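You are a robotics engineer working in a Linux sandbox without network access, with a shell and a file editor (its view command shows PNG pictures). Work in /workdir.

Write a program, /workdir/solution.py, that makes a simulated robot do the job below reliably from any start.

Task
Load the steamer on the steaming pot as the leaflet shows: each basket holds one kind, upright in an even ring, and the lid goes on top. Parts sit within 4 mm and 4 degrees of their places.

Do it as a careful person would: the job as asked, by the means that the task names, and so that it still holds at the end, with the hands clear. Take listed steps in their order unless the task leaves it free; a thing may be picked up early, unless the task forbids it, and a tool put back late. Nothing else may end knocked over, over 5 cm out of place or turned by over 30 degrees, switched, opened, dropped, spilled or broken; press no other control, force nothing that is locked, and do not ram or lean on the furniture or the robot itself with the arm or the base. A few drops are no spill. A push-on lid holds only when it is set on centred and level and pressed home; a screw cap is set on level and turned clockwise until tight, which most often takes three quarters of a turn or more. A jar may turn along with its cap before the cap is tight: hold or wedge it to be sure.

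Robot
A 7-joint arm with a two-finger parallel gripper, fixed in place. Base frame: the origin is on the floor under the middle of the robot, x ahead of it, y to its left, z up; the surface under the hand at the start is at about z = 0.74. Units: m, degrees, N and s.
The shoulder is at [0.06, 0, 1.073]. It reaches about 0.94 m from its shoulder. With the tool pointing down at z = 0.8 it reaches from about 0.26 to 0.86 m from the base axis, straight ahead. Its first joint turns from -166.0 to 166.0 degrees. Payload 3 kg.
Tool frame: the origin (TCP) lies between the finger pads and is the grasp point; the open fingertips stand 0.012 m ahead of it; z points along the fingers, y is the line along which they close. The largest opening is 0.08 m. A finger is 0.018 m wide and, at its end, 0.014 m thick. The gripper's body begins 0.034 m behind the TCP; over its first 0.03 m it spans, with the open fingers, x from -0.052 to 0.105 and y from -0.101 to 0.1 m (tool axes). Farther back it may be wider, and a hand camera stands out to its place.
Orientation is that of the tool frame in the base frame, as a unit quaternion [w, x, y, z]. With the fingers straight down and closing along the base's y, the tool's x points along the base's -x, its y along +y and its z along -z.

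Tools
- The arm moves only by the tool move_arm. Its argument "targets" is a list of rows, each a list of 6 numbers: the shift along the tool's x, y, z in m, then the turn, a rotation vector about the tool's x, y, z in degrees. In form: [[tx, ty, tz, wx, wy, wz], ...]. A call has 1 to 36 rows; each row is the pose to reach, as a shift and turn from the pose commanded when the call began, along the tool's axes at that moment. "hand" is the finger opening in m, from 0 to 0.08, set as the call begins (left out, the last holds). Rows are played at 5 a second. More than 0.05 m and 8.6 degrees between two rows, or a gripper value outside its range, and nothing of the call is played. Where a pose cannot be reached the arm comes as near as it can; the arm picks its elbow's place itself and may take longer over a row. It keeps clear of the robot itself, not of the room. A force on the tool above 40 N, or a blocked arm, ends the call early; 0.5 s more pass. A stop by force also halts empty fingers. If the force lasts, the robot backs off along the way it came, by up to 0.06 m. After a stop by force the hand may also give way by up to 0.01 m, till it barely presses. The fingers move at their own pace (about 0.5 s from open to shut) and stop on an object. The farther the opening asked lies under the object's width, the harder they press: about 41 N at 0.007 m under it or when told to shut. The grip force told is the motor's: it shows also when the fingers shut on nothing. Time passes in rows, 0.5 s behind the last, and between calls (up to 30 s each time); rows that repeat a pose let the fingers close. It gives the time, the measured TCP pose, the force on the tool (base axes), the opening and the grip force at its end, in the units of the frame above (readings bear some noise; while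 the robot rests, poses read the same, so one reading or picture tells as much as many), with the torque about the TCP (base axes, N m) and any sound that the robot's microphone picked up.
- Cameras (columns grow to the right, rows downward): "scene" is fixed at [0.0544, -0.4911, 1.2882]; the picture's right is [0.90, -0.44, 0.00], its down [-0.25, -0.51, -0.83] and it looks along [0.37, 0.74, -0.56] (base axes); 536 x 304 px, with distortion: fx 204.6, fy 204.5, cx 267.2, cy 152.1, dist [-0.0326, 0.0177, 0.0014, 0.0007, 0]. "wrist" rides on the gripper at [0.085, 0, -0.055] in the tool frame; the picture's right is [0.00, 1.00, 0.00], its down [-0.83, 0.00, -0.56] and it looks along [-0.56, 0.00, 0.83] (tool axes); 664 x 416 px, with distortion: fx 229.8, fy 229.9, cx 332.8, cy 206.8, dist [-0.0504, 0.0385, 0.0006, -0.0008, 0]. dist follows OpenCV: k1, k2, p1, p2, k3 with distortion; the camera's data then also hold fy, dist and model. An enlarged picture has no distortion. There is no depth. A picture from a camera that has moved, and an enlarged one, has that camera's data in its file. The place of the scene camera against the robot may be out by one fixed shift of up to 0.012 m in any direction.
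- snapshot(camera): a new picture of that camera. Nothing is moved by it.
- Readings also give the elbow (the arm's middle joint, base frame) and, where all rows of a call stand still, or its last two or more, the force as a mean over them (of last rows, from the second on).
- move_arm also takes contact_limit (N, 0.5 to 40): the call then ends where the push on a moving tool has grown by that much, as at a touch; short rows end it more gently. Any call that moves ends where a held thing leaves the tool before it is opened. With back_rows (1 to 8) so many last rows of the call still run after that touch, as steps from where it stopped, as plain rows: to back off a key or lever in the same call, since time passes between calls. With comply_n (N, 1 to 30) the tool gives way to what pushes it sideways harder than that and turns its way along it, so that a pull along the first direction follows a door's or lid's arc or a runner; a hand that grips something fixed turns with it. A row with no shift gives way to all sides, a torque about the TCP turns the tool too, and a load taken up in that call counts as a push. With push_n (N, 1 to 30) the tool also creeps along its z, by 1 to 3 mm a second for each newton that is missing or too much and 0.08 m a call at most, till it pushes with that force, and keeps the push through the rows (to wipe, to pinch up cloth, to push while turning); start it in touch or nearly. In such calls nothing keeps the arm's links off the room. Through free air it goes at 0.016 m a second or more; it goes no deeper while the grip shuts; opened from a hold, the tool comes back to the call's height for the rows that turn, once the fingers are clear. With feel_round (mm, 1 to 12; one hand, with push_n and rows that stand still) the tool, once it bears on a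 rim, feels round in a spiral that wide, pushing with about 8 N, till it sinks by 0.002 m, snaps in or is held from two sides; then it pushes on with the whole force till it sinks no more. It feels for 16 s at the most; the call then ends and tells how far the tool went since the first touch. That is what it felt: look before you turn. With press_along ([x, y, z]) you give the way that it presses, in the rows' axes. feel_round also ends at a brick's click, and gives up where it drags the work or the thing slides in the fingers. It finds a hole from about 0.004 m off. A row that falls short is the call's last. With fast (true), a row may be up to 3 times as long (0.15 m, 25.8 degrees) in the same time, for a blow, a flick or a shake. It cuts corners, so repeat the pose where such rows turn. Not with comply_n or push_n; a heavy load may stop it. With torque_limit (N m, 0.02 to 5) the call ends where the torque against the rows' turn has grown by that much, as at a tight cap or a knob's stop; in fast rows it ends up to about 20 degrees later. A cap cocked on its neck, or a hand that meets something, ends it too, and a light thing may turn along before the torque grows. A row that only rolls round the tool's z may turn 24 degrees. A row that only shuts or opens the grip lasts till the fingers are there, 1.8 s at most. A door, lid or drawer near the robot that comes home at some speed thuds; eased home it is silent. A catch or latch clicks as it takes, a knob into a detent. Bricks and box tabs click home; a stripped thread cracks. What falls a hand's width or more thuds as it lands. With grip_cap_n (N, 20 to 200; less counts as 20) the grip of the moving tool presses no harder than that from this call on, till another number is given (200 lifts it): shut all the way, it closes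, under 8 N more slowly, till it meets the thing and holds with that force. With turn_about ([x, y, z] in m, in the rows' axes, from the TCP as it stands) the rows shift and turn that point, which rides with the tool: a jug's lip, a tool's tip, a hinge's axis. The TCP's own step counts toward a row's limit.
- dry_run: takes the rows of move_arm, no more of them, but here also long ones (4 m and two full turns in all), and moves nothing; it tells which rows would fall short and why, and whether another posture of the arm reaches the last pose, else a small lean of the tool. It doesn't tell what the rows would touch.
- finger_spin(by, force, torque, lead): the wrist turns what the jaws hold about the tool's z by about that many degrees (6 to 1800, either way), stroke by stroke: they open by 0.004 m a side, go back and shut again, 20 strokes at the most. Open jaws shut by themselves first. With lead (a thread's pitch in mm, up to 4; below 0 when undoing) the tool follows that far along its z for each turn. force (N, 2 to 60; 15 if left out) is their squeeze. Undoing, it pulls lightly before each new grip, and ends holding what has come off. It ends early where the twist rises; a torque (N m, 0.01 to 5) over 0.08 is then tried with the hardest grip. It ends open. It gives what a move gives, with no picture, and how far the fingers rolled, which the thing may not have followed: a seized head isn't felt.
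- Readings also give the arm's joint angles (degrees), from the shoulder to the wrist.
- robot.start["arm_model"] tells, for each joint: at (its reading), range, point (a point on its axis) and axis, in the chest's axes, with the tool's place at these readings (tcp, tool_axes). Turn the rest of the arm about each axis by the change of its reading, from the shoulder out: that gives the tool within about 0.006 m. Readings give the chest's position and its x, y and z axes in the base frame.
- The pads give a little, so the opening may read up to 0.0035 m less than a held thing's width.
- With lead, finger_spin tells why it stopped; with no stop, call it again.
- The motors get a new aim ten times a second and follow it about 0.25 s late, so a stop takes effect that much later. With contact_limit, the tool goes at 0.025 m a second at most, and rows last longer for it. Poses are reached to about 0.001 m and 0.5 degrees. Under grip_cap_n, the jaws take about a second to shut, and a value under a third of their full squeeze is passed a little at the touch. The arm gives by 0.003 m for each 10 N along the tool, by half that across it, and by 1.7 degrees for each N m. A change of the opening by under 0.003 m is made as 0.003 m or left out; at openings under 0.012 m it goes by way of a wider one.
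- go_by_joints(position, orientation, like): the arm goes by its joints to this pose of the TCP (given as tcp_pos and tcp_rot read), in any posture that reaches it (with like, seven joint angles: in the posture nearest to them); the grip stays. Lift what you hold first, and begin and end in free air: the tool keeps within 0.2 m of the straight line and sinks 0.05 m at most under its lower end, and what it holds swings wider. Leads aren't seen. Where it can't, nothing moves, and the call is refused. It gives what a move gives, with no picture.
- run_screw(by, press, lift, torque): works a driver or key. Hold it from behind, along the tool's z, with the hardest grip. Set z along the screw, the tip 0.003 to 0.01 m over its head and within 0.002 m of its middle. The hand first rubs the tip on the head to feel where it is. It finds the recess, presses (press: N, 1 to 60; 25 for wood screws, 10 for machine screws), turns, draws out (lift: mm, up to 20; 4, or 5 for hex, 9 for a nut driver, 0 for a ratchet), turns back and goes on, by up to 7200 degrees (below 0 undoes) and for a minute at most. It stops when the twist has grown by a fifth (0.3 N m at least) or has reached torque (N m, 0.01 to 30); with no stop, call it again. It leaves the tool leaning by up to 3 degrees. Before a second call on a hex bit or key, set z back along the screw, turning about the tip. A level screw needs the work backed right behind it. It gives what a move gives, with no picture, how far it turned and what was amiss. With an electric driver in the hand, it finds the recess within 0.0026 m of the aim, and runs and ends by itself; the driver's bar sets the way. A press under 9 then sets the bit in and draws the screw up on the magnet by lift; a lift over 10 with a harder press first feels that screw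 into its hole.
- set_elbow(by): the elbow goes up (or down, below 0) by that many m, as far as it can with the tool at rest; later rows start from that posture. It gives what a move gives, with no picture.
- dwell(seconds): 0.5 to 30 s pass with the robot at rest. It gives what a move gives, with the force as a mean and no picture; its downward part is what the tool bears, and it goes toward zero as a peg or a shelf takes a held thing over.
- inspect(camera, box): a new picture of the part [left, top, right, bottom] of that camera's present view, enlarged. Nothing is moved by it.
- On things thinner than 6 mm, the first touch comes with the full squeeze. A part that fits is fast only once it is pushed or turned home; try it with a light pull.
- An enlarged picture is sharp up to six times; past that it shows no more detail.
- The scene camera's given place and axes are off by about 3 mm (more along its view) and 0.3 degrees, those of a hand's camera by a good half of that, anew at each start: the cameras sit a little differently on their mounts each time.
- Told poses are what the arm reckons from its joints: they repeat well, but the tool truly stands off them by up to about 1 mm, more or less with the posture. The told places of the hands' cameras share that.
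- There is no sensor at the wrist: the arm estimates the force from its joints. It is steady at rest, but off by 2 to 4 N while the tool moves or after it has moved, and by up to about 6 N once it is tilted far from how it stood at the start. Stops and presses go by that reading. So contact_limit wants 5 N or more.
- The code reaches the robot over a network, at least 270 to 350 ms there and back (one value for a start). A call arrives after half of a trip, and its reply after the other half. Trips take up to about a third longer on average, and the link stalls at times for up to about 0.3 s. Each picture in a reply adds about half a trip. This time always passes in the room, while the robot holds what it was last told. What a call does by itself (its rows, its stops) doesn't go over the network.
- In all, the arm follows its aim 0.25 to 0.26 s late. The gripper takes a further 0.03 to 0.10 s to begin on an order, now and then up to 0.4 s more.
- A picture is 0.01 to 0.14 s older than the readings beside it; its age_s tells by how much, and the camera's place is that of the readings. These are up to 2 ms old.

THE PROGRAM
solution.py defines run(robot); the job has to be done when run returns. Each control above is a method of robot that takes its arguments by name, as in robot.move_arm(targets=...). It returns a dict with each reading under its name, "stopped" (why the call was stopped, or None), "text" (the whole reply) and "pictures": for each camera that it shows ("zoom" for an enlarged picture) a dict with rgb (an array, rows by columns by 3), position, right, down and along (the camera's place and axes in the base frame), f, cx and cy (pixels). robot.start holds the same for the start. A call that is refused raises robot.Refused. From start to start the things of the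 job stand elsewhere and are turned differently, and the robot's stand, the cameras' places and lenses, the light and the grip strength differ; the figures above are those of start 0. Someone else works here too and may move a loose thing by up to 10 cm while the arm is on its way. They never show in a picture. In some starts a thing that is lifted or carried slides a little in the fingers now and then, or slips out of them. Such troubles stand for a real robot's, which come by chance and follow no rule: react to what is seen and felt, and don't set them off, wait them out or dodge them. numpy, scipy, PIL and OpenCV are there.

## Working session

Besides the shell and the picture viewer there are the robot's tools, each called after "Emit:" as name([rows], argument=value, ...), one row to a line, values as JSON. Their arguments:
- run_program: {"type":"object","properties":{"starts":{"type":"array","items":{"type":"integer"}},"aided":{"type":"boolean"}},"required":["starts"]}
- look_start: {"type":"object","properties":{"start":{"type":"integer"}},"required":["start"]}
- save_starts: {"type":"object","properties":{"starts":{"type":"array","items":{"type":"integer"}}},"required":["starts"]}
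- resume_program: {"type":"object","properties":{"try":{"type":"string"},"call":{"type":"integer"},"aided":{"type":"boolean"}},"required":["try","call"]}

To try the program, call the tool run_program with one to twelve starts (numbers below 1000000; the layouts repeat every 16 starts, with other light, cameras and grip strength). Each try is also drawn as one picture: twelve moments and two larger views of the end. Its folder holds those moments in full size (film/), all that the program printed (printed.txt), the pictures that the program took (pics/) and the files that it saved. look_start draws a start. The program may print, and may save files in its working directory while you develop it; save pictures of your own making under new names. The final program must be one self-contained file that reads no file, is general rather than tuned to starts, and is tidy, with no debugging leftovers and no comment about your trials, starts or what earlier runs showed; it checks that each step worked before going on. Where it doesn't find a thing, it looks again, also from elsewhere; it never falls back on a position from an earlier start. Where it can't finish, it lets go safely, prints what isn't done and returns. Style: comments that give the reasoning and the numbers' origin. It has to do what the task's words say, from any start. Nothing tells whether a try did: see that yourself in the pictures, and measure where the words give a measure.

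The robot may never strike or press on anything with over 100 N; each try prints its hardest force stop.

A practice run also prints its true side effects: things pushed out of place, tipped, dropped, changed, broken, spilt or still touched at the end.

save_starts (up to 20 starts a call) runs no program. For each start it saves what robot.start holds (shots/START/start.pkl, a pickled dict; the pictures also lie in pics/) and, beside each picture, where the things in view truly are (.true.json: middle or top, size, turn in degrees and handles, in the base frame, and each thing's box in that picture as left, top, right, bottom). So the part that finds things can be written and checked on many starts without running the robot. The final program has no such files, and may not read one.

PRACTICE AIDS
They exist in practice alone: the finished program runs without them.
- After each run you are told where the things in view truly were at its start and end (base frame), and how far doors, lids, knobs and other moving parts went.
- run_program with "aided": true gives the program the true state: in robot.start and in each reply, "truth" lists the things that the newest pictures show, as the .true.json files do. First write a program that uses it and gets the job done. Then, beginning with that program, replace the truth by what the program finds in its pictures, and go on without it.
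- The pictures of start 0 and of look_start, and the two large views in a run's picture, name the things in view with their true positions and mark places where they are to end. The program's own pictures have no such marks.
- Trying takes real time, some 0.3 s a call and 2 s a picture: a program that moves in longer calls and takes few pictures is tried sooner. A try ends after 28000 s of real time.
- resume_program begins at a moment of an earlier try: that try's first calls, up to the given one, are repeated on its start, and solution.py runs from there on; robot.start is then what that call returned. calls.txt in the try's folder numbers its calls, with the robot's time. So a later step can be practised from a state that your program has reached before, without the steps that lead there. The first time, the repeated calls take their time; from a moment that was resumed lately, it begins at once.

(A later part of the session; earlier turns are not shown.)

```bash
cd /workdir && cat src/p1_head.py src/p2_arm.py
```

```text
"""Load the bamboo steamer on the steaming pot as its leaflet shows.

The leaflet's steps: a basket on the pot, 4 white buns, a basket, 4 green dumplings, a basket,
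5 yellow dumplings, the lid.

All parts are solids of revolution, so one method measures them all: edges in the wrist camera's
pictures are planes that touch the part, and the part's pose is fitted to these planes.  Each part
is measured before it is gripped, again in the hand just above its place, and again once it is
let go; what does not sit right is taken up and set again.

Lengths are in m and angles in degrees.  A tool pose is [x, y, z, yaw, pitch, roll]: all angles
zero is fingers down with the camera on the -x side, and a positive pitch raises the camera.
"""
import contextlib
import copy
import itertools
from dataclasses import dataclass, replace
from functools import lru_cache, partial

import cv2
import numpy as np
from scipy.optimize import differential_evolution, linear_sum_assignment
from scipy.spatial.transform import Rotation
from scipy.stats import qmc

MM = 0.001
UP = np.array([0.0, 0.0, 1.0])


class Setback(Exception):
    """A step did not work out; the job looks again and goes on from what it then sees."""


class Unavailable(Setback):
    """A part is not where it was, or the empty hand cannot get at it; another one may do."""


# ---------------------------------------------------------------------------------------------
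# The parts
# ---------------------------------------------------------------------------------------------

@dataclass(frozen=True)
class Colour:
    """A material's (log red/green, log blue/green), which runs along a line as the light varies."""
    start: tuple
    end: tuple
    spread: float
    darkest: float = 0.0    # least log brightness; it tells neutral things from black ones

    def likeness(self, seen):
        """From 0 to 1, for samples of (log brightness, log red/green, log blue/green)."""
        line = np.subtract(self.end, self.start)
        off = seen[..., 1:] - self.start
        off = off - np.clip(off @ line / (line @ line), 0, 1)[..., None] * line
        like = 1 / (1 + ((off ** 2).sum(axis=-1) / self.spread ** 2) ** 2)
        return np.nan_to_num(like * np.clip((seen[..., 0] - self.darkest) / 0.3, 0, 1))


# Colours as the wrist camera shows them once its cast is taken out against the blue table top.
TABLE_HUE = (-0.19, 0.18)
TABLE = Colour((-0.15, 0.14), (-0.28, 0.27), 0.06)
SLATE = Colour((-0.02, 0.04), (-0.07, 0.09), 0.05)
STEEL = Colour((-0.02, 0.05), (0.05, 0.0), 0.08, darkest=4.0)
DOUGH = Colour((-0.02, 0.02), (0.08, -0.12), 0.08, darkest=3.3)
BAMBOO = Colour((0.14, -0.26), (0.36, -0.60), 0.10)
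FILLING = Colour((0.14, -0.52), (0.32, -0.33), 0.10)


@dataclass(frozen=True, eq=False)
class Kind:
    """Shape and colour of a part, which is a solid of revolution about its axis."""
    name: str
    colour: Colour
    radius: float
    height: float
    solid: np.ndarray       # rings (inner and outer radius, bottom, top) that the hand must avoid
    outline: tuple = ()     # a dumpling's convex pieces, as (radius, height) nodes
    rims: tuple = ()        # circles (radius, height, +1 for an outer edge or -1 for an inner one)
    waist: float = 0.0      # height of a dumpling's widest part
    grip: float = 0.0       # opening that holds a dumpling with about 2 N; other parts get it all
    tipping: float = 0.0    # tilt from which a dumpling still rights itself, by its outline
    lying: float = 0.0      # tilt at which it comes to rest otherwise


def mm(*rows):
    return np.array(rows, float) * MM


# Sizes are measured on enlarged pictures of the parts.  Soft food keeps a dent from 7 N on; the
# grips press with a third of that, which is still several times a dumpling's weight.
BUN = (mm((15.6, 0), (19.4, 3.2), (21, 8.3), (20.1, 15.4), (17.2, 20.5), (11.6, 25.7), (5.7, 28.6)),
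       mm((5.6, 29), (4, 32)))
WHITE = Kind("white bun", DOUGH, 21 * MM, 32 * MM, mm((0, 21, 0, 21), (0, 13, 0, 32)),
             outline=BUN, waist=11 * MM, grip=37 * MM, tipping=68, lying=135)
GREEN = Kind("green dumpling", Colour((-0.29, -0.55), (-0.24, -0.90), 0.15), 19 * MM, 29 * MM,
             WHITE.solid * 19 / 21, outline=tuple(piece * 19 / 21 for piece in BUN),
             waist=10.5 * MM, grip=34 * MM, tipping=68, lying=135)
YELLOW = Kind("yellow dumpling", Colour((0.15, -0.70), (0.26, -1.35), 0.10), 15.5 * MM, 31 * MM,
              mm((0, 15.5, 0, 31)),
              outline=(mm((12.3, 0), (15.1, 4), (15.6, 12.5), (15.1, 17.7), (13.8, 23)),
                       mm((14, 22.8), (15.6, 27.9), (0, 31))),
              waist=12 * MM, grip=28 * MM, tipping=32, lying=90)
POT = Kind("pot", STEEL, 82 * MM, 60 * MM, mm((0, 76, 0, 60), (0, 82, 54, 60)),
           rims=((81.6 * MM, 59.5 * MM, 1),))
BASKET = Kind("basket", BAMBOO, 79 * MM, 56 * MM, mm((73, 79, 0, 56), (0, 79, 0, 12)),
              rims=((72.8 * MM, 56 * MM, -1), (79 * MM, 56 * MM, 1)))
LID = Kind("lid", BAMBOO, 81 * MM, 58 * MM, mm((0, 81, 0, 26), (0, 55, 0, 34), (0, 14, 0, 58)),
           rims=((80 * MM, 22 * MM, 1),))
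DUMPLINGS = (WHITE, GREEN, YELLOW)

FOOT_DEPTH = 8 * MM         # the foot ring of a basket or the lid sinks this far into its seat
BASKET_FLOOR = 12 * MM      # top of the slats over the basket's foot
BASKET_INNER = 73 * MM
SLAT_PITCH = 14 * MM
HANDLE_HEIGHT = 42 * MM
HANDLE_HALF_LENGTH = 22 * MM
SLATE_THICKNESS = 10 * MM
TABLE_HEIGHT = 0.74         # as told; the pot's rim gives the exact figure
SQUARE = 0.25               # sine of the 15 degrees within which pads meet a dumpling square
LEVEL = 2.0                 # with its foot ring on the rim of its seat, a part leans by 3 or more
UPRIGHT = 12.0              # a dumpling on level ground either stands or leans far more than this

# From the leaflet's drawings, scaled by the basket's width: the slats run along the pot's handle
# bars, and piece i of n stands 41 mm from the middle, (i + 1/2) / n of a turn from the slats.
LAYERS = ((WHITE, 4), (GREEN, 4), (YELLOW, 5))
RING_RADIUS = 41 * MM


@dataclass(eq=False)
class Thing:
    """A part and where it is: the middle of its underside, its axis and its slats' direction."""
    kind: Kind
    foot: np.ndarray
    axis: np.ndarray
    turn: float = 0.0
    score: float = 1.0      # how plainly it showed in the survey

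    def at(self, height):
        return self.foot + height * self.axis

    @property
    def middle(self):
        return self.at(0.45 * self.kind.height)

    @property
    def grip_point(self):
        """A dumpling's waist; one that lies on its side is gripped nearer its middle."""
        return self.at(self.kind.waist if self.tilt < 60 else self.kind.height / 2.4)

    @property
    def tilt(self):
        return angle_between(self.axis, UP)

    def extent(self, direction):
        """How far a dumpling reaches from its foot along a unit direction."""
        return support(np.vstack(self.kind.outline), direction @ self.axis)

    def width(self, direction):
        """A dumpling's width between pads that close along that direction.  If they meet it
        nearly square to its axis, they turn it square."""
        if abs(direction @ self.axis) < SQUARE:
            return 2 * self.kind.radius
        return self.extent(direction) + self.extent(-direction)

    @property
    def lowest(self):
        return self.foot[2] - self.extent(-UP)

    def circle(self, radius, height, count):
        """Points of a circle about the axis, and the outward direction at each."""
        first, second = across(self.axis)
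        outward = heading(np.arange(count) * 360 / count)[:, :2] @ [first, second]
        return self.at(height) + radius * outward, outward

    def nudged(self, change):
        """The same part, shifted by three numbers and tipped about its middle by two more."""
        first, second = across(self.axis)
        axis = unit(self.axis + change[3] * first + change[4] * second)
        foot = self.middle + change[:3] - 0.45 * self.kind.height * axis
        return replace(self, axis=axis, foot=foot)

    def distance(self, points):
        """How far points lie from the part; below zero inside it."""
        height = (points - self.foot) @ self.axis
        radius = np.linalg.norm(points - self.foot - height[..., None] * self.axis, axis=-1)
        return np.min([beyond(np.maximum(radius - outer, inner - radius if inner else -1),
                              np.maximum(height - top, bottom - height))
                       for inner, outer, bottom, top in self.kind.solid], axis=0)

    def hull(self, margin=0.0):
        """Points round the part's outside."""
        return np.vstack([self.circle(outer + margin, height, 24)[0]
                          for _, outer, bottom, top in self.kind.solid
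                          for height in (bottom, top + margin)])

    def convex_pieces(self):
        """Hulls that fill the part; a basket counts as 36 lengths of wall."""
        if self.kind is not BASKET:
            return [self.hull()]
        corners = np.array([self.circle(radius, height, 36)[0] for height in (0, BASKET.height)
                            for radius in (BASKET_INNER, BASKET.radius)])
        return [corners[:, [i - 1, i]].reshape(-1, 3) for i in range(36)]

    def moved(self, shift=0.0, rotation=np.eye(3)):
        """The same part after the rigid motion p -> rotation p + shift."""
        return replace(self, foot=rotation @ self.foot + shift, axis=rotation @ self.axis)


# ---------------------------------------------------------------------------------------------
# Geometry
# ---------------------------------------------------------------------------------------------

DOWN = np.diag([-1.0, 1.0, -1.0])
SHOULDER = np.array([0.06, 0.0, 1.073])


def unit(v):
    return v / np.linalg.norm(v, axis=-1, keepdims=True)


def heading(degrees):
    """Level unit vector(s) at that angle from the base's x."""
    a = np.radians(degrees)
    return np.stack([np.cos(a), np.sin(a), np.zeros_like(a)], axis=-1)


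def bearing(v):
    return np.degrees(np.arctan2(v[1], v[0]))


def azimuth(point):
    return bearing(point[:3] - SHOULDER)


def wrap(degrees, period=360.0):
    return (degrees + period / 2) % period - period / 2


def apart(a, b):
    """Level distance between two points."""
    return float(np.hypot(a[0] - b[0], a[1] - b[1]))


def angle_between(a, b):
    return float(np.degrees(np.arccos(np.clip(a @ b, -1.0, 1.0))))


def across(axis):
    """Two unit vectors at right angles to the axis and to each other."""
    first = unit(np.cross(axis, np.eye(3)[np.argmin(np.abs(axis))]))
    return first, np.cross(axis, first)


def beyond(*excesses):
    """Distance from a box, given how far a point lies past it along each of its axes."""
    return (np.sqrt(sum(np.maximum(excess, 0) ** 2 for excess in excesses))
            + np.minimum(np.max(excesses, axis=0), 0))


def support(outline, cosine):
    """Reach of a convex solid of revolution along directions with that cosine to its axis."""
    cosine = np.asarray(cosine)[..., None]
    sine = np.sqrt(np.maximum(1.0 - cosine ** 2, 0.0))
    return (outline[:, 0] * sine + outline[:, 1] * cosine).max(axis=-1)


def axes_of(pose):
    """Tool axes (as columns) of one pose or of an array of poses."""
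    return Rotation.from_euler("ZYX", np.asarray(pose)[..., 3:], degrees=True).as_matrix() @ DOWN


def make_pose(position, yaw, pitch=0.0, roll=0.0):
    return np.array([*position, yaw, pitch, roll], float)


def pose_from(position, axes, near_yaw):
    yaw, pitch, roll = Rotation.from_matrix(axes @ DOWN).as_euler("ZYX", degrees=True)
    return make_pose(position, near_yaw + wrap(yaw - near_yaw), pitch, roll)


def shifted(pose, shift):
    return pose + np.r_[shift, 0.0, 0.0, 0.0]


def backed(pose, distance):
    return shifted(pose, -distance * axes_of(pose)[:, 2])


def into_tool(thing, pose):
    axes = axes_of(pose)
    return replace(thing.moved(-axes.T @ pose[:3], axes.T), turn=thing.turn - pose[3])


def out_of_tool(thing, pose):
    return replace(thing.moved(pose[:3], axes_of(pose)), turn=thing.turn + pose[3])


def leeway(x, y, z, axes=np.eye(3)):
    """Three spans, given in mm, as vectors along these axes."""
    return mm(x, y, z)[:, None] * axes.T


def spread_points(count, dimensions):
    """Evenly scattered points in the cube from -1 to 1, the first of them its middle."""
    points = 2 * qmc.Halton(dimensions, scramble=False).random(count) - 1
    points[0] = 0.0
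    return points


def search(score, centre, spans, count=600, rounds=4):
    """The best of ever narrower scatters about a centre; score takes all trials at once."""
    centre, spans = np.array(centre, float), np.array(spans, float)
    scatter = spread_points(count, len(centre))
    for _ in range(rounds):
        trials = centre + spans * scatter
        centre = trials[np.argmax(score(trials))]
        spans = spans * min(0.5, 3 * count ** (-1 / len(centre)))
    return centre


def least_squares(residuals, start, scale, rounds=12):
    """Gauss-Newton with Cauchy weights, so that stray edges count for little.

    residuals(x) gives the measured misfits (softened beyond scale) and the prior ones (not
    softened, in units of their spread).  Gives the best x and its cost.
    """
    def both(x):
        measured, prior = residuals(x)
        return np.r_[measured / scale, prior], len(measured)

    def cost(r, n):
        return np.log1p(r[:n] ** 2).sum() + (r[n:] ** 2).sum()

    x = np.array(start, float)
    r, n = both(x)
    for _ in range(rounds):
        weight = np.r_[1 / (1 + r[:n] ** 2), np.ones(len(r) - n)]
        slope = np.stack([(both(x + 1e-5 * e)[0] - r) / 1e-5 for e in np.eye(len(x))], axis=1)
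        normal = slope.T @ (weight[:, None] * slope)
        step = -np.linalg.solve(normal + 1e-4 * np.diag(np.diag(normal)) + 1e-6 * np.eye(len(x)),
                                slope.T @ (weight * r))
        for share in (1.5, 1.0, 0.4, 0.1):
            trial = both(x + share * step)[0]
            if cost(trial, n) < cost(r, n):
                break
        gain = cost(r, n) - cost(trial, n)
        if gain > 0:
            x, r = x + share * step, trial
        if gain < 0.01:
            break
    return x, cost(r, n)


# ---------------------------------------------------------------------------------------------
# The arm
# ---------------------------------------------------------------------------------------------

# Joint 7 lets the tool's yaw run from 111 degrees under the arm's azimuth to 217 over it; the
# elbow's swing uses up to 20 of these.
YAW_RANGE = (-92.0, 198.0)
# The wrist's middle lies 0.207 m behind the TCP and 0.088 m toward the elbow.  Its distance from
# the shoulder runs from 0.20 m (arm folded) to 0.719 m (arm stretched).
WRIST_BACK, WRIST_SIDE = 0.207, 0.088
WRIST_REACH = (0.215, 0.712)
# The forearm bulges to one side of the wrist.  Balls of 55 mm radius fill it: each lies so far
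# along joint 6's axis, and so far toward the elbow.
FOREARM = mm((0, 0), (45, 0), (85, 0), (80, 55), (75, 110), (50, 165), (0, 220), (0, 280))
FOREARM_RADIUS = 55 * MM


def yaws_at(position, yaw, period=360.0):
    """The values of that yaw, give or take whole periods, that joint 7 allows at a position."""
    first = azimuth(position) + YAW_RANGE[0]
    return np.arange(first + (yaw - first) % period, azimuth(position) + YAW_RANGE[1], period)


def block(x, y, z, spacing):
    """Points over the faces of a box with these ranges, all in mm."""
    sides = [np.linspace(low, high, int(np.ceil((high - low) / spacing)) + 1)
             for low, high in (x, y, z)]
    points = np.stack(np.meshgrid(*sides), axis=-1).reshape(-1, 3)
    outermost = (points == points.min(axis=0)) | (points == points.max(axis=0))
    return points[outermost.any(axis=1)] * MM


def hand_pieces(opening):
    """Points over the hand in tool axes, from the task's figures and from pictures of it."""
    tip = block((-9.5, 9.5), (0, 14), (-5, 12), 7)
    root = block((-10.5, 10.5), (0, 14), (-35, -5), 7)
    root[:, 1] += np.interp(root[:, 2], mm(-21, -5), mm(12, 0))     # it bends outward
    fingers = [(piece + [0, opening / 2, 0]) * [1, side, 1]
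               for piece in (tip, root) for side in (-1, 1)]
    neck = np.vstack([Thing(POT, np.zeros(3), UP).circle(50 * MM, z, 12)[0]
                      for z in mm(-110, -140, -170, -200, -230, -260)])
    return [*fingers, block((-21, 21), (-103, 103), (-100, -35), 14),
            block((-53, -25), (-25, 25), (-90, -35), 14),
            block((25, 112), (-20, 20), (-85, -42), 14), neck]


@lru_cache(maxsize=64)
def hand_points(opening):
    return np.vstack(hand_pieces(opening))


def subdivide(poses, step, turn):
    """Poses along the straight legs between the given ones, without the first."""
    path = []
    for a, b in zip(poses, poses[1:]):
        change = np.abs(b - a)
        count = max(np.linalg.norm(change[:3]) / step, change[3:].sum() / turn)
        count = int(np.ceil(count - 1e-6))
        path += [a + (b - a) * (i + 1) / count for i in range(count)]
    return path


class Arm:
    """Moves the tool along poses and knows which poses the joints allow."""

    def __init__(self, robot):
        self.robot = robot
        self.model = {key: np.array(value) for key, value in robot.start["arm_model"].items()}
        self.chest = np.array(robot.start["chest position"])
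        self.note(robot.start, 0.0)

    def note(self, reading, near_yaw=None):
        """Keep a reading.  Moves are reckoned from the measured pose, so errors do not add up."""
        w, x, y, z = reading["tcp_rot"]
        self.pose = pose_from(reading["tcp_pos"], Rotation.from_quat([x, y, z, w]).as_matrix(),
                              self.pose[3] if near_yaw is None else near_yaw)
        self.reading, self.opening = reading, reading["finger_gap"]

    @property
    def squeeze(self):
        """The force on what is between the fingers.  Fingers shut on nothing press too, but a
        basket's wall keeps them 5 mm apart."""
        return self.reading["grip_force"] if self.opening > 2.5 * MM else 0.0

    def follow(self, poses, step=0.035, **options):
        """Go through the poses, by that step in each row.  Gives why a call stopped, or None."""
        path = subdivide([self.pose, *poses], step, 7.0) or [self.pose]
        alarms = 0
        while path:
            # 22 rows of 7 degrees keep each row's rotation vector short of the wrap at 180.
            rows, start = np.array(path[:22]), self.pose
            axes = axes_of(start)
            turns = Rotation.from_matrix(axes.T @ axes_of(rows)).as_rotvec(degrees=True)
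            targets = np.c_[(rows[:, :3] - start[:3]) @ axes, turns]
            self.note(self.robot.move_arm(targets=targets.tolist(), **options))
            # Poses are reached to 1 mm and 0.5 degrees, and a long way adds up to 1 per cent.
            errors = np.linalg.norm((rows - self.pose) / [MM, MM, MM, 0.5, 0.5, 0.5], axis=1)
            stopped = self.reading["stopped"]
            if stopped and "left the tool" in stopped and self.opening > 2.5 * MM and alarms < 5:
                # A soft thing that gives in the grip raises this alarm too; the caller checks.
                alarms += 1
                path = subdivide([self.pose, *path[errors.argmin():]], step, 7.0) or [self.pose]
            elif stopped or errors[-1] > 4 + 10 * np.linalg.norm(targets[-1, :3]) + len(rows) / 10:
                return stopped or "it fell short"
            else:
                path = path[len(rows):]
        return None

    def swing(self, pose):
        """Go to a pose in free air by the joints, which also brings the elbow back up."""
        x, y, z, w = Rotation.from_matrix(axes_of(pose)).as_quat()
        self.note(self.robot.go_by_joints(position=pose[:3].tolist(), orientation=[w, x, y, z],
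                                          like=self.joints_for(pose).tolist()), pose[3])
        if self.reading["stopped"]:
            raise Setback(f"the arm stopped: {self.reading['stopped']}")

    def hand(self, opening):
        """Set the opening.  The jaws can pass their aim for a moment: by 7 mm at full strength,
        which dents a dumpling, but by only 3 mm under the lowest cap.  So the cap is lifted only
        to shut them on a basket or the lid."""
        self.note(self.robot.move_arm(targets=[[0.0] * 6], hand=float(min(opening, 0.08)),
                                      grip_cap_n=20 if opening > 0 else 200))

    def settle(self):
        self.note(self.robot.dwell(seconds=0.5))

    def raise_elbow(self):
        """Turns about the base leave the elbow swung out; bring it back up before work."""
        if abs(self.reading["joint angles"][2]) > 22:
            self.note(self.robot.set_elbow(by=0.1))

    def forward(self, joints):
        """TCP, tool axes, and each joint's point and axis, at these joint angles."""
        model = self.model
        turns = Rotation.from_rotvec(model["axis"] * (joints - model["at"])[:, None],
                                     degrees=True).as_matrix()
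        rotation, shift = np.eye(3), self.chest
        points, axes = [], []
        for turn, point, axis in zip(turns, model["point"], model["axis"]):
            points.append(rotation @ point + shift)
            axes.append(rotation @ axis)
            rotation = rotation @ turn
            shift = points[-1] - rotation @ point
        return (rotation @ model["tcp"] + shift, rotation @ model["tool_axes"].T,
                np.array(points), np.array(axes))

    def joints_for(self, pose):
        """Joint angles with the elbow up that bring the tool to that pose, or as near as can be."""
        goal = axes_of(pose)
        facing = azimuth(pose[:3] - WRIST_BACK * goal[:, 2])
        joints = np.array([facing, 15.0, 0.0, 120.0, 0.0, 45.0, facing - pose[3]])
        mobility = np.array([1.0, 1.0, 0.15, 1.0, 1.0, 1.0, 1.0])     # the elbow swings last
        for _ in range(25):
            tcp, axes, points, joint_axes = self.forward(joints)
            error = np.r_[pose[:3] - tcp, 0.3 * Rotation.from_matrix(goal @ axes.T).as_rotvec()]
            if np.abs(error).max() < 0.5 * MM:
                break
            slope = np.vstack([np.cross(joint_axes, tcp - points).T, 0.3 * joint_axes.T]) * mobility
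            step = mobility * (slope.T @ np.linalg.solve(slope @ slope.T + 2e-4 * np.eye(6), error))
            joints = joints + np.degrees(step) * min(1.0, 0.5 / np.abs(step).max())
        return joints

    def posture(self, pose):
        """The middles of balls that fill the forearm at a pose, or None if it is out of reach."""
        if stretch(pose) > WRIST_REACH[1]:
            return None
        joints, limits = self.joints_for(pose), self.model["range"]
        tcp, tool, points, axes = self.forward(joints)
        free = np.minimum(joints - limits[:, 0], limits[:, 1] - joints)
        if not (np.linalg.norm(tcp - pose[:3]) < 1 * MM
                and WRIST_REACH[0] < np.linalg.norm(points[5] - SHOULDER) < WRIST_REACH[1]
                and free[3] > 1.5 and np.delete(free, 3).min() > 8 and abs(joints[4]) < 110):
            return None
        balls = points[5] + FOREARM @ [axes[5], unit(points[3] - points[5])]
        # The arm picks its elbow's place itself, which turns the wrist about the tool a little.
        swings = Rotation.from_rotvec(np.outer([-20, 0, 20], tool[:, 2]), degrees=True).as_matrix()
        return tcp + ((balls - tcp) @ swings).reshape(-1, 3)


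def stretch(pose):
    """How far the wrist's middle has to be from the shoulder."""
    finger, back = axes_of(pose)[:, 2], backed(pose, WRIST_BACK)[:3] - SHOULDER
    return np.linalg.norm(back - WRIST_SIDE * unit(back - (back @ finger) * finger))


def within_reach(pose):
    """The pose, shifted toward or away from the base just enough for an easy reach."""
    outward = heading(azimuth(pose))
    finger = axes_of(pose)[:, 2]
    sideways = unit(outward - (outward @ finger) * finger)
    wrist = pose[:3] - WRIST_BACK * finger - WRIST_SIDE * sideways
    rise, out = wrist[2] - SHOULDER[2], (wrist - SHOULDER) @ outward
    # However high the wrist is, it stays 0.22 m out, so that the hand clears the upper arm.
    nearest = max(np.sqrt(max((WRIST_REACH[0] + 0.03) ** 2 - rise ** 2, 0.0)), 0.22)
    farthest = np.sqrt(max((WRIST_REACH[1] - 0.015) ** 2 - rise ** 2, 0.0))
    return shifted(pose, outward * (np.clip(out, nearest, farthest) - out))
```

```bash
cd /workdir && cat src/p5_job.py | head -420
```

```text
# ---------------------------------------------------------------------------------------------
# Moving among the things, and looking at them
# ---------------------------------------------------------------------------------------------

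# The hand comes and goes straight along its fingers for this far.  That also lifts what it holds
# over any part that someone may have put in the way.
APPROACH = 0.065
HOVER = 0.03                # a basket or the lid is measured this far over its seat
CREDIBLE = 0.4              # share of a part's edges that must suit a pose; a true one has 0.6 to 1
SURVEY_HEIGHT = 1.12        # of the TCP: a hand's width over the leaflet and the finished steamer


def way_in(pose):
    """A working pose, and two more on the straight way to it."""
    return [backed(pose, share * APPROACH) for share in (0, 0.4, 1)]


class Camera:
    """Takes the wrist camera's pictures and knows its colour cast and its error on its mount."""

    def __init__(self, arm):
        self.arm = arm
        data, tool = arm.robot.start["pictures"]["wrist"], axes_of(arm.pose)
        self.place = (data["position"] - arm.pose[:3]) @ tool
        self.axes = np.array([data["right"], data["down"], data["along"]]) @ tool
        self.focal, self.centre = data["f"], np.array([data["cx"], data["cy"]])
        self.corner = np.array(np.shape(data["rgb"])[1::-1]) - 1
        self.cast = np.zeros(3, np.float32)
        self.mount = np.zeros(6)

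    def eye(self, pose):
        return pose[:3] + axes_of(pose) @ self.place

    def pose_to_see(self, point, distance, yaw, pitch, lower):
        """The pose that shows a point from that distance, so many degrees under the middle row."""
        tool = axes_of(make_pose(point, yaw, pitch))
        sight = heading(lower)[:2] @ self.axes[[2, 1]]
        return make_pose(point - tool @ (distance * sight + self.place), yaw, pitch)

    def picture(self, data):
        """A picture without the fingers and the gripper's front."""
        # The camera's place tells where the arm has settled since its last reading.
        tool = np.array([data["right"], data["down"], data["along"]]).T @ self.axes
        self.arm.pose = pose_from(data["position"] - tool @ self.place, tool, self.arm.pose[3])
        picture = Picture(data, self.arm.pose)
        picture.remount(self.mount)
        picture.colours -= self.cast
        # The fingers are taken 2 mm farther in, where they squeeze what they hold out of shape.
        front = [piece[piece[:, 2] > -45 * MM] @ axes_of(picture.pose).T
                 for piece in hand_pieces(self.arm.opening - 4 * MM)[:5]]
        return picture.without([picture.pose[:3] + piece for piece in front], 7)

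    def snapshot(self):
        return self.picture(self.arm.robot.snapshot(camera="wrist")["pictures"]["wrist"])

    def zoom(self, thing, margin=0.02):
        """An enlarged picture of a thing and that margin round it."""
        pose = self.arm.pose
        local = (thing.hull(margin) - self.eye(pose)) @ axes_of(pose) @ self.axes.T
        pixels = self.centre + self.focal * local[:, :2] / np.maximum(local[:, 2:], 0.01)
        first = np.clip(pixels.min(axis=0), 0, self.corner - 60)
        last = np.clip(pixels.max(axis=0), first + 60, self.corner)
        box = [int(value) for value in (*first, *last)]
        return self.picture(self.arm.robot.inspect(camera="wrist", box=box)["pictures"]["zoom"])

    def balance(self, pictures):
        """Take the colour cast out of these pictures and all later ones."""
        table = np.vstack([table_pixels(picture) for picture in pictures])
        if not len(table):
            raise Setback("the table is not in the pictures")
        change = np.r_[0.0, np.median(table[:, 1:], axis=0) - TABLE_HUE].astype(np.float32)
        self.cast += change
        for picture in pictures:
            picture.colours -= change


class Worker:
    """The arm, its camera and what it knows of the table."""

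    def __init__(self, robot):
        self.arm = Arm(robot)
        self.camera = Camera(self.arm)
        self.scene = Scene()
        self.held = None        # the part in the hand, in tool axes
        self.source = None      # the pose at which it was taken
        self.surveys = 0
        self.overview = []      # the last survey's pictures
        self.false_alarms = []  # places where a close look did not find what the survey showed

    # -- planning ------------------------------------------------------------------------------

    def room(self, poses, points, without=None):
        """The least room of points that ride with the tool.  The ground's height is known far
        better than the places of things, so a millimetre over it counts as four."""
        poses = np.atleast_2d(poses)
        points = poses[:, None, :3] + points @ axes_of(poses).transpose(0, 2, 1)
        return min(self.scene.room(points, without).min(),
                   4 * self.scene.above_ground(points).min())

    def arm_fits(self, pose):
        """Whether the joints allow a pose with the forearm clear of everything."""
        balls = self.arm.posture(pose)
        return balls is not None and self.scene.room(balls).min() > FOREARM_RADIUS + 12 * MM

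    def cheapest(self, options, trouble):
        """Of (cost, pose, ...) options, the best once the slow trouble(pose, ...) is added."""
        best, lowest = None, np.inf
        for cost, *option in sorted(options, key=lambda option: option[0]):
            if cost >= lowest:
                break
            cost += trouble(*option)
            if cost < lowest:
                best, lowest = option, cost
        return best

    def tightness(self, pose, points, without=None, least=3 * MM, plenty=15 * MM):
        """What speaks against working at a pose: 0 with plenty of room, 3 with the least."""
        way = way_in(pose)
        room = self.room(pose, points, without)
        if room >= least:
            room = self.room(way, points, without)
        if room < least or not (self.arm_fits(way[0]) and self.arm_fits(way[-1])):
            return np.inf
        return 3 * max(plenty - room, 0) / (plenty - least)

    def turning(self, yaw):
        """A small cost, so that the wrist does not turn more than it has to."""
        return abs(yaw - self.arm.pose[3]) / 300

    def still_held(self):
        """A dumpling's light grip can read as none, so then the camera has the last word."""
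        if self.arm.squeeze > 0.6 or self.held.kind not in DUMPLINGS:
            return self.arm.squeeze > 0.6
        piece = out_of_tool(self.held, self.arm.pose)
        core = piece.circle(0.4 * piece.kind.radius, piece.kind.waist, 12)[0]
        return piece.kind.colour.likeness(self.camera.zoom(piece).sample(core)).mean() > 0.2

    def move(self, *poses, **options):
        """A move that has to arrive, and with the held part."""
        why = self.arm.follow(poses, **options)
        if self.held and not self.still_held():
            name, self.held = self.held.kind.name, None
            self.arm.hand(max(self.arm.opening + 8 * MM, 0.02))
            raise Setback(f"the {name} slipped out of the fingers")
        if why:
            raise Setback(f"the arm stopped: {why}")

    def travel(self, goal):
        """Go to a pose in free air: straight if that way is clear, else over the things."""
        start = self.arm.pose
        points = hand_points(self.arm.opening)
        if self.held:
            points = np.vstack([points, self.held.hull()])
        needed = min(0.02, 0.8 * self.room([start, goal], points))
        routes = [[start, goal]]
        for height in np.arange(max(start[2], goal[2]), SURVEY_HEIGHT + 0.08, 0.03):
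            over = [make_pose([*pose[:2], height], pose[3]) for pose in (start, goal)]
            way = over[:1] + subdivide(over, 0.05, 45)
            # Close to the base, the hand has to go outward before it can rise.
            routes += [[start, *map(within_reach, via), goal] for via in (way, [start, *way, goal])]
        for route in routes:
            path = subdivide(route, 0.015, 8.0) or [goal]
            if self.room(path, points) >= needed and all(map(self.arm_fits, path[1:])):
                self.move(*route[1:])
                self.arm.raise_elbow()
                return
        raise Setback("there is no clear way for the hand")

    # -- looking -------------------------------------------------------------------------------

    def sweep(self, azimuths, radius, yaw):
        """Pictures from above, with the TCP that far out and the hand at that yaw to the arm."""
        pictures = []
        for angle in sorted(azimuths, reverse=azimuth(self.arm.pose) > np.mean(azimuths)):
            # At a pitch of 22 the fingers leave free all that lies straight under the camera.
            position = SHOULDER * [1, 1, 0] + radius * heading(angle) + SURVEY_HEIGHT * UP
            self.arm.swing(within_reach(make_pose(position, angle + yaw, 22)))
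            pictures.append(self.camera.snapshot())
        return pictures

    def rise(self):
        """Take the hand up to where it clears everything."""
        pose = self.arm.pose
        self.move(*map(within_reach, subdivide(
            [pose, make_pose([*pose[:2], SURVEY_HEIGHT], pose[3])], 0.05, 45)))

    def look_over_table(self):
        """Take pictures of the whole table, each time from other places."""
        offset = wrap(11.0 * self.surveys, 30.0)
        self.surveys += 1
        self.rise()
        self.arm.hand(0.015)        # nearly shut fingers hide the least
        pictures = self.sweep(np.arange(-90, 91, 30) + offset, 0.56, 0)
        self.camera.balance(pictures)
        # With the hand turned round, the camera stands over the far half of the table.
        angles = [azimuth(view.pose) for view in pictures if len(table_pixels(view)) > 40000]
        if angles:
            pictures += self.sweep(np.arange(min(angles), max(angles) + 15, 25), 0.6, 180)
        self.overview = pictures
        self.arm.hand(0.06)

    def seek(self, thing, spans, tip):
        """The pot, a basket or the lid where the last survey shows it, within that leeway and that
        tip of a guess; if it does not show, the guess.  Chance edges agree to 0.1 at most."""
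        found, agreed = find_round(taken_nearest(self.overview, thing.foot, 3), thing, spans, tip)
        return found if agreed > 0.25 else replace(thing)

    def likeliest(self, things):
        """Things by how plainly they showed; those that a close look did not bear out come last."""
        return sorted(things, key=lambda thing: -thing.score + 0.3 * sum(
            apart(thing.foot, place) < 0.015 for place in self.false_alarms))

    def survey(self):
        """Look over the whole table and note all that is on it."""
        scene, moved = self.scene, False
        self.look_over_table()
        if len(scene.stack) > 1:        # someone may have moved the steamer, by up to 10 cm
            top = scene.stack[-1]
            shift = self.seek(top, leeway(105, 105, 4), 1).foot - top.foot
            moved = apart(shift, np.zeros(2)) > 8 * MM
            scene.shift_steamer(shift * moved)
        built = [thing.hull(3 * MM) for thing in scene.stack if len(scene.stack) > 1]
        survey = Survey([picture.without(built) for picture in self.overview], scene.height)
        scene.table, scene.slate, bamboo = survey.table, survey.slate(), survey.bamboo()
        open_pot = survey.pot(bamboo) if len(scene.stack) < 2 else None
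        if open_pot:
            scene.stack = [open_pot]
        elif not scene.stack:
            raise Setback("the pot is not in the pictures")
        scene.leaflet = scene.leaflet or survey.leaflet(scene.stack[0])
        scene.loose = [thing for thing in bamboo if apart(thing.foot, scene.stack[0].foot) > 0.12]
        large = [scene.leaflet, *scene.stack, *scene.loose]
        for kind in DUMPLINGS:
            pieces = [piece for piece in survey.dumplings(kind, scene.slate)
                      if min(thing.distance(piece.middle) for thing in large) > 0.4 * kind.radius]
            # Paper and glints score up to 0.45: such a spot counts only if dumplings are lacking.
            scene.loose += [piece for rank, piece in enumerate(self.likeliest(pieces))
                            if piece.score > 0.45 or rank < scene.still_loose(kind)]
        scene.clutter = survey.clutter([scene.slate, scene.leaflet, *scene.stack, *scene.loose])
        if open_pot:
            self.measure_pot()
        elif moved:
            self.measure_steamer()

    def measure_steamer(self):
        """Take the place and the turn of the whole steamer from its top basket."""
        top = self.scene.stack[-1]
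        found = replace(top)
        turn = slat_direction(self.measure(found), found)[0]
        self.scene.shift_steamer(found.foot - top.foot, wrap(turn - top.turn, 180))

    def measure_pot(self):
        """See the pot from all round; that also shows how the camera sits on its mount."""
        scene, pot = self.scene, self.scene.stack[0]
        pictures = []
        for turn, distance, pitch in ((190, 0.2, 0), (180, 0.3, 25), (100, 0.2, 0), (10, 0.2, 0),
                                      (0, 0.3, 30), (-80, 0.2, 0)):
            self.travel(within_reach(self.camera.pose_to_see(
                pot.at(POT.height), distance, azimuth(pot.foot) + turn, pitch, -8)))
            pictures.append(self.camera.zoom(pot, 0.03))
        mount, found, agreed = calibrate(pictures, pot)
        if agreed < 0.6:
            raise Setback("the pot's rim does not show clearly")
        self.camera.mount = mount
        # The bars' bearing is taken toward the right of one who reads the leaflet.
        right = scene.leaflet.facing - 90
        found.turn = right + wrap(handle_direction(pictures, found) - right, 180)
        scene.stack, scene.height = [found], found.foot[2]

    def unavailable(self, thing, why):
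        self.false_alarms.append(thing.foot)
        return Unavailable(f"the {thing.kind.name} {why}")

    def two_views(self, thing):
        """Enlarged pictures of a thing from two sides."""
        small = thing.kind in DUMPLINGS
        # (distance, pitch, degrees under the picture's middle), the best first.  A dumpling's
        # outline tells most from the side; a basket has to be seen down to its floor.
        # The last ones, with the hand leaning away from the base, are for things at full reach.
        views = (((0.175, 0, 10), (0.175, 20, 10), (0.23, 0, 0), (0.23, 25, 5), (0.3, 20, 0),
                  (0.22, -15, 5), (0.2, 30, -20), (0.28, -20, 0)) if small else
                 ((0.25, 20, -6), (0.25, 5, 0), (0.32, 20, -6), (0.3, -10, 0), (0.28, 35, -20)))
        target = thing.middle if small else thing.at(thing.kind.rims[0][1])
        points = hand_points(self.arm.opening)

        def trouble(pose):
            if not self.arm_fits(pose) or self.room(pose, points) < 0.02:
                return np.inf
            return 6 * (1 - self.scene.share_seen(self.camera.eye(pose), thing)) if small else 0.0

        pictures = []
        for _ in range(2):
            options = []
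            for rank, (distance, pitch, lower) in enumerate(views):
                for yaw in yaws_at(target, self.arm.pose[3], 15):
                    pose = self.camera.pose_to_see(target, distance, yaw, pitch, lower)
                    # Lines of sight 55 (35) degrees apart fix the depth as well as the rest.
                    narrow = sum(max((55 if small else 35) - angle_between(
                        unit(self.camera.eye(pose) - target), unit(other.origin - target)), 0)
                        for other in pictures)
                    options.append((0.4 * rank + self.turning(yaw) + narrow / 12, pose))
            best = self.cheapest(options, trouble)
            if not best:
                raise self.unavailable(thing, "cannot be seen from close by")
            self.travel(best[0])
            pictures.append(self.camera.zoom(thing, 0.025))
        return pictures

    def fit_lying(self, pictures, piece):
        """Take a dumpling's pose from the pictures, if they bear it out; gives how well they do."""
        found, agreed = find_dumpling(self.scene.singled_out(pictures, piece), piece,
                                      self.scene.ground_under)
        if agreed > CREDIBLE:
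            piece.foot, piece.axis = found.foot, found.axis
        return agreed

    def measure(self, thing):
        """Measure a thing from close by; gives the pictures."""
        pictures = self.two_views(thing)
        if thing.kind in DUMPLINGS:
            agreed = self.fit_lying(pictures, thing)
        else:
            on_table = thing.foot[2] < self.scene.height + 0.01
            found, agreed = (find_round(pictures, thing, leeway(35, 35, 3), 1) if on_table
                             else find_round(pictures, thing, leeway(12, 12, 8), 7))
            if agreed > CREDIBLE:
                rim = thing.kind.rims[0][1]
                thing.axis = found.axis if found.tilt > LEVEL else UP
                thing.foot = found.at(rim) - rim * thing.axis
        if agreed <= CREDIBLE:
            raise self.unavailable(thing, "is not where it was")
        return pictures

    def confirm(self, thing):
        """A last look on the way in: someone may have moved the thing since it was measured."""
        if thing.kind not in DUMPLINGS:
            picture = self.camera.zoom(thing)
            if self.held:
                picture = picture.without([out_of_tool(self.held, picture.pose).hull(3 * MM)])
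            found, agreed = find_round([picture], thing, leeway(4, 4, 2), 1)
        elif self.scene.share_seen(self.camera.eye(self.arm.pose), thing) > 0.6:
            found, agreed = fit_dumpling(self.scene.singled_out([self.camera.zoom(thing)], thing),
                                         thing, near(thing, leeway(1, 1, 0.5), 2))
        else:
            return
        if agreed < CREDIBLE or apart(found.middle, thing.middle) > 4 * MM:
            raise Setback(f"the {thing.kind.name} is not where it was")

    def look_at_held(self):
        """See where the part now lies in the hand.  One picture tells little along its line of
        sight, so the part is taken to lie as it was gripped unless the picture says otherwise."""
        pictures = [self.camera.zoom(out_of_tool(self.held, self.arm.pose))]
        pose, axes = self.arm.pose, axes_of(self.arm.pose)
        guess = out_of_tool(self.held, pose)
        if guess.kind is BASKET:
            # Closing on the curved wall swivels a basket about the grip; its slats show how far.
            swivel = wrap(slat_direction(pictures, guess)[0] - guess.turn, 180)
            guess = out_of_tool(self.held, pose + [0, 0, 0, swivel, 0, 0])
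        if guess.kind in DUMPLINGS:
            pictures = self.scene.singled_out(pictures, guess)
            found, agreed = fit_dumpling(pictures, guess,
                                         near(guess, leeway(0.1, 0.1, 0.3, axes), 1))
        else:
            found, agreed = find_round(pictures, guess, leeway(1.5, 1, 4, axes), 2.5)
        if agreed < 0.7:
            slid = leeway(3, 1, 14, axes)
            if guess.kind in DUMPLINGS:
                other, better = fit_dumpling(pictures, centred(pictures, guess, slid),
                                             near(guess, slid / 4, 1))
            else:
                other, better = find_round(pictures, guess, slid, 10)
            if better > agreed + 0.15:
                found, agreed = other, better
        if agreed < CREDIBLE:
            raise Setback(f"the {guess.kind.name} does not show in the hand")
        if found.kind is BASKET:
            found.turn = slat_direction(pictures, found)[0]
        self.held = into_tool(found, pose)
        return found

    # -- gripping ------------------------------------------------------------------------------

    def close_on(self, thing):
        """A dumpling is pressed by about 1 N for each mm, and the jaws' own play is half a mm:
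        where the grip comes out too light, close again, tighter."""
        kind, grip = thing.kind, 0.0
        if kind in DUMPLINGS:
            grip = kind.grip + thing.width(axes_of(self.arm.pose)[:, 1]) - 2 * kind.radius
        for tighter in mm(0, 1, 2, 3.5):
            self.arm.hand(max(grip - tighter, 0.0))
            for _ in range(3):
                self.arm.settle()
                # While the motor still brakes, its force reads far more than a dumpling gets.
                if kind not in DUMPLINGS or self.arm.squeeze < 6:
                    break
            if self.arm.squeeze > 1.2:
                return
            self.arm.hand(max(grip + 7 * MM, 0.02))
        raise Setback(f"the fingers missed the {kind.name}")

    def take(self, thing, grip, opening):
        """Come in along the fingers, looking again on the way, close on the thing and lift it."""
        arm = self.arm
        arm.hand(opening)
        self.travel(backed(grip, APPROACH))
        self.confirm(thing)
        self.move(grip, step=0.01, contact_limit=10)
        self.confirm(thing)
        self.close_on(thing)
        self.held, self.source = into_tool(thing, arm.pose), arm.pose
        if thing.kind in DUMPLINGS:     # closing centres it between the pads
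            self.held.foot[1] -= self.held.middle[1]
        self.scene.remove(thing)
        self.move(backed(arm.pose, APPROACH), step=0.015)

    def let_go(self, pose, opening):
        """Lower the hand to a pose, open it and leave.  Gives the part as it was left."""
        self.move(backed(pose, 0.012), step=0.01, contact_limit=10)
        # A touch in the last stretch is the part meeting what it is to stand on.
        self.arm.follow([pose], step=0.004, contact_limit=8)
```

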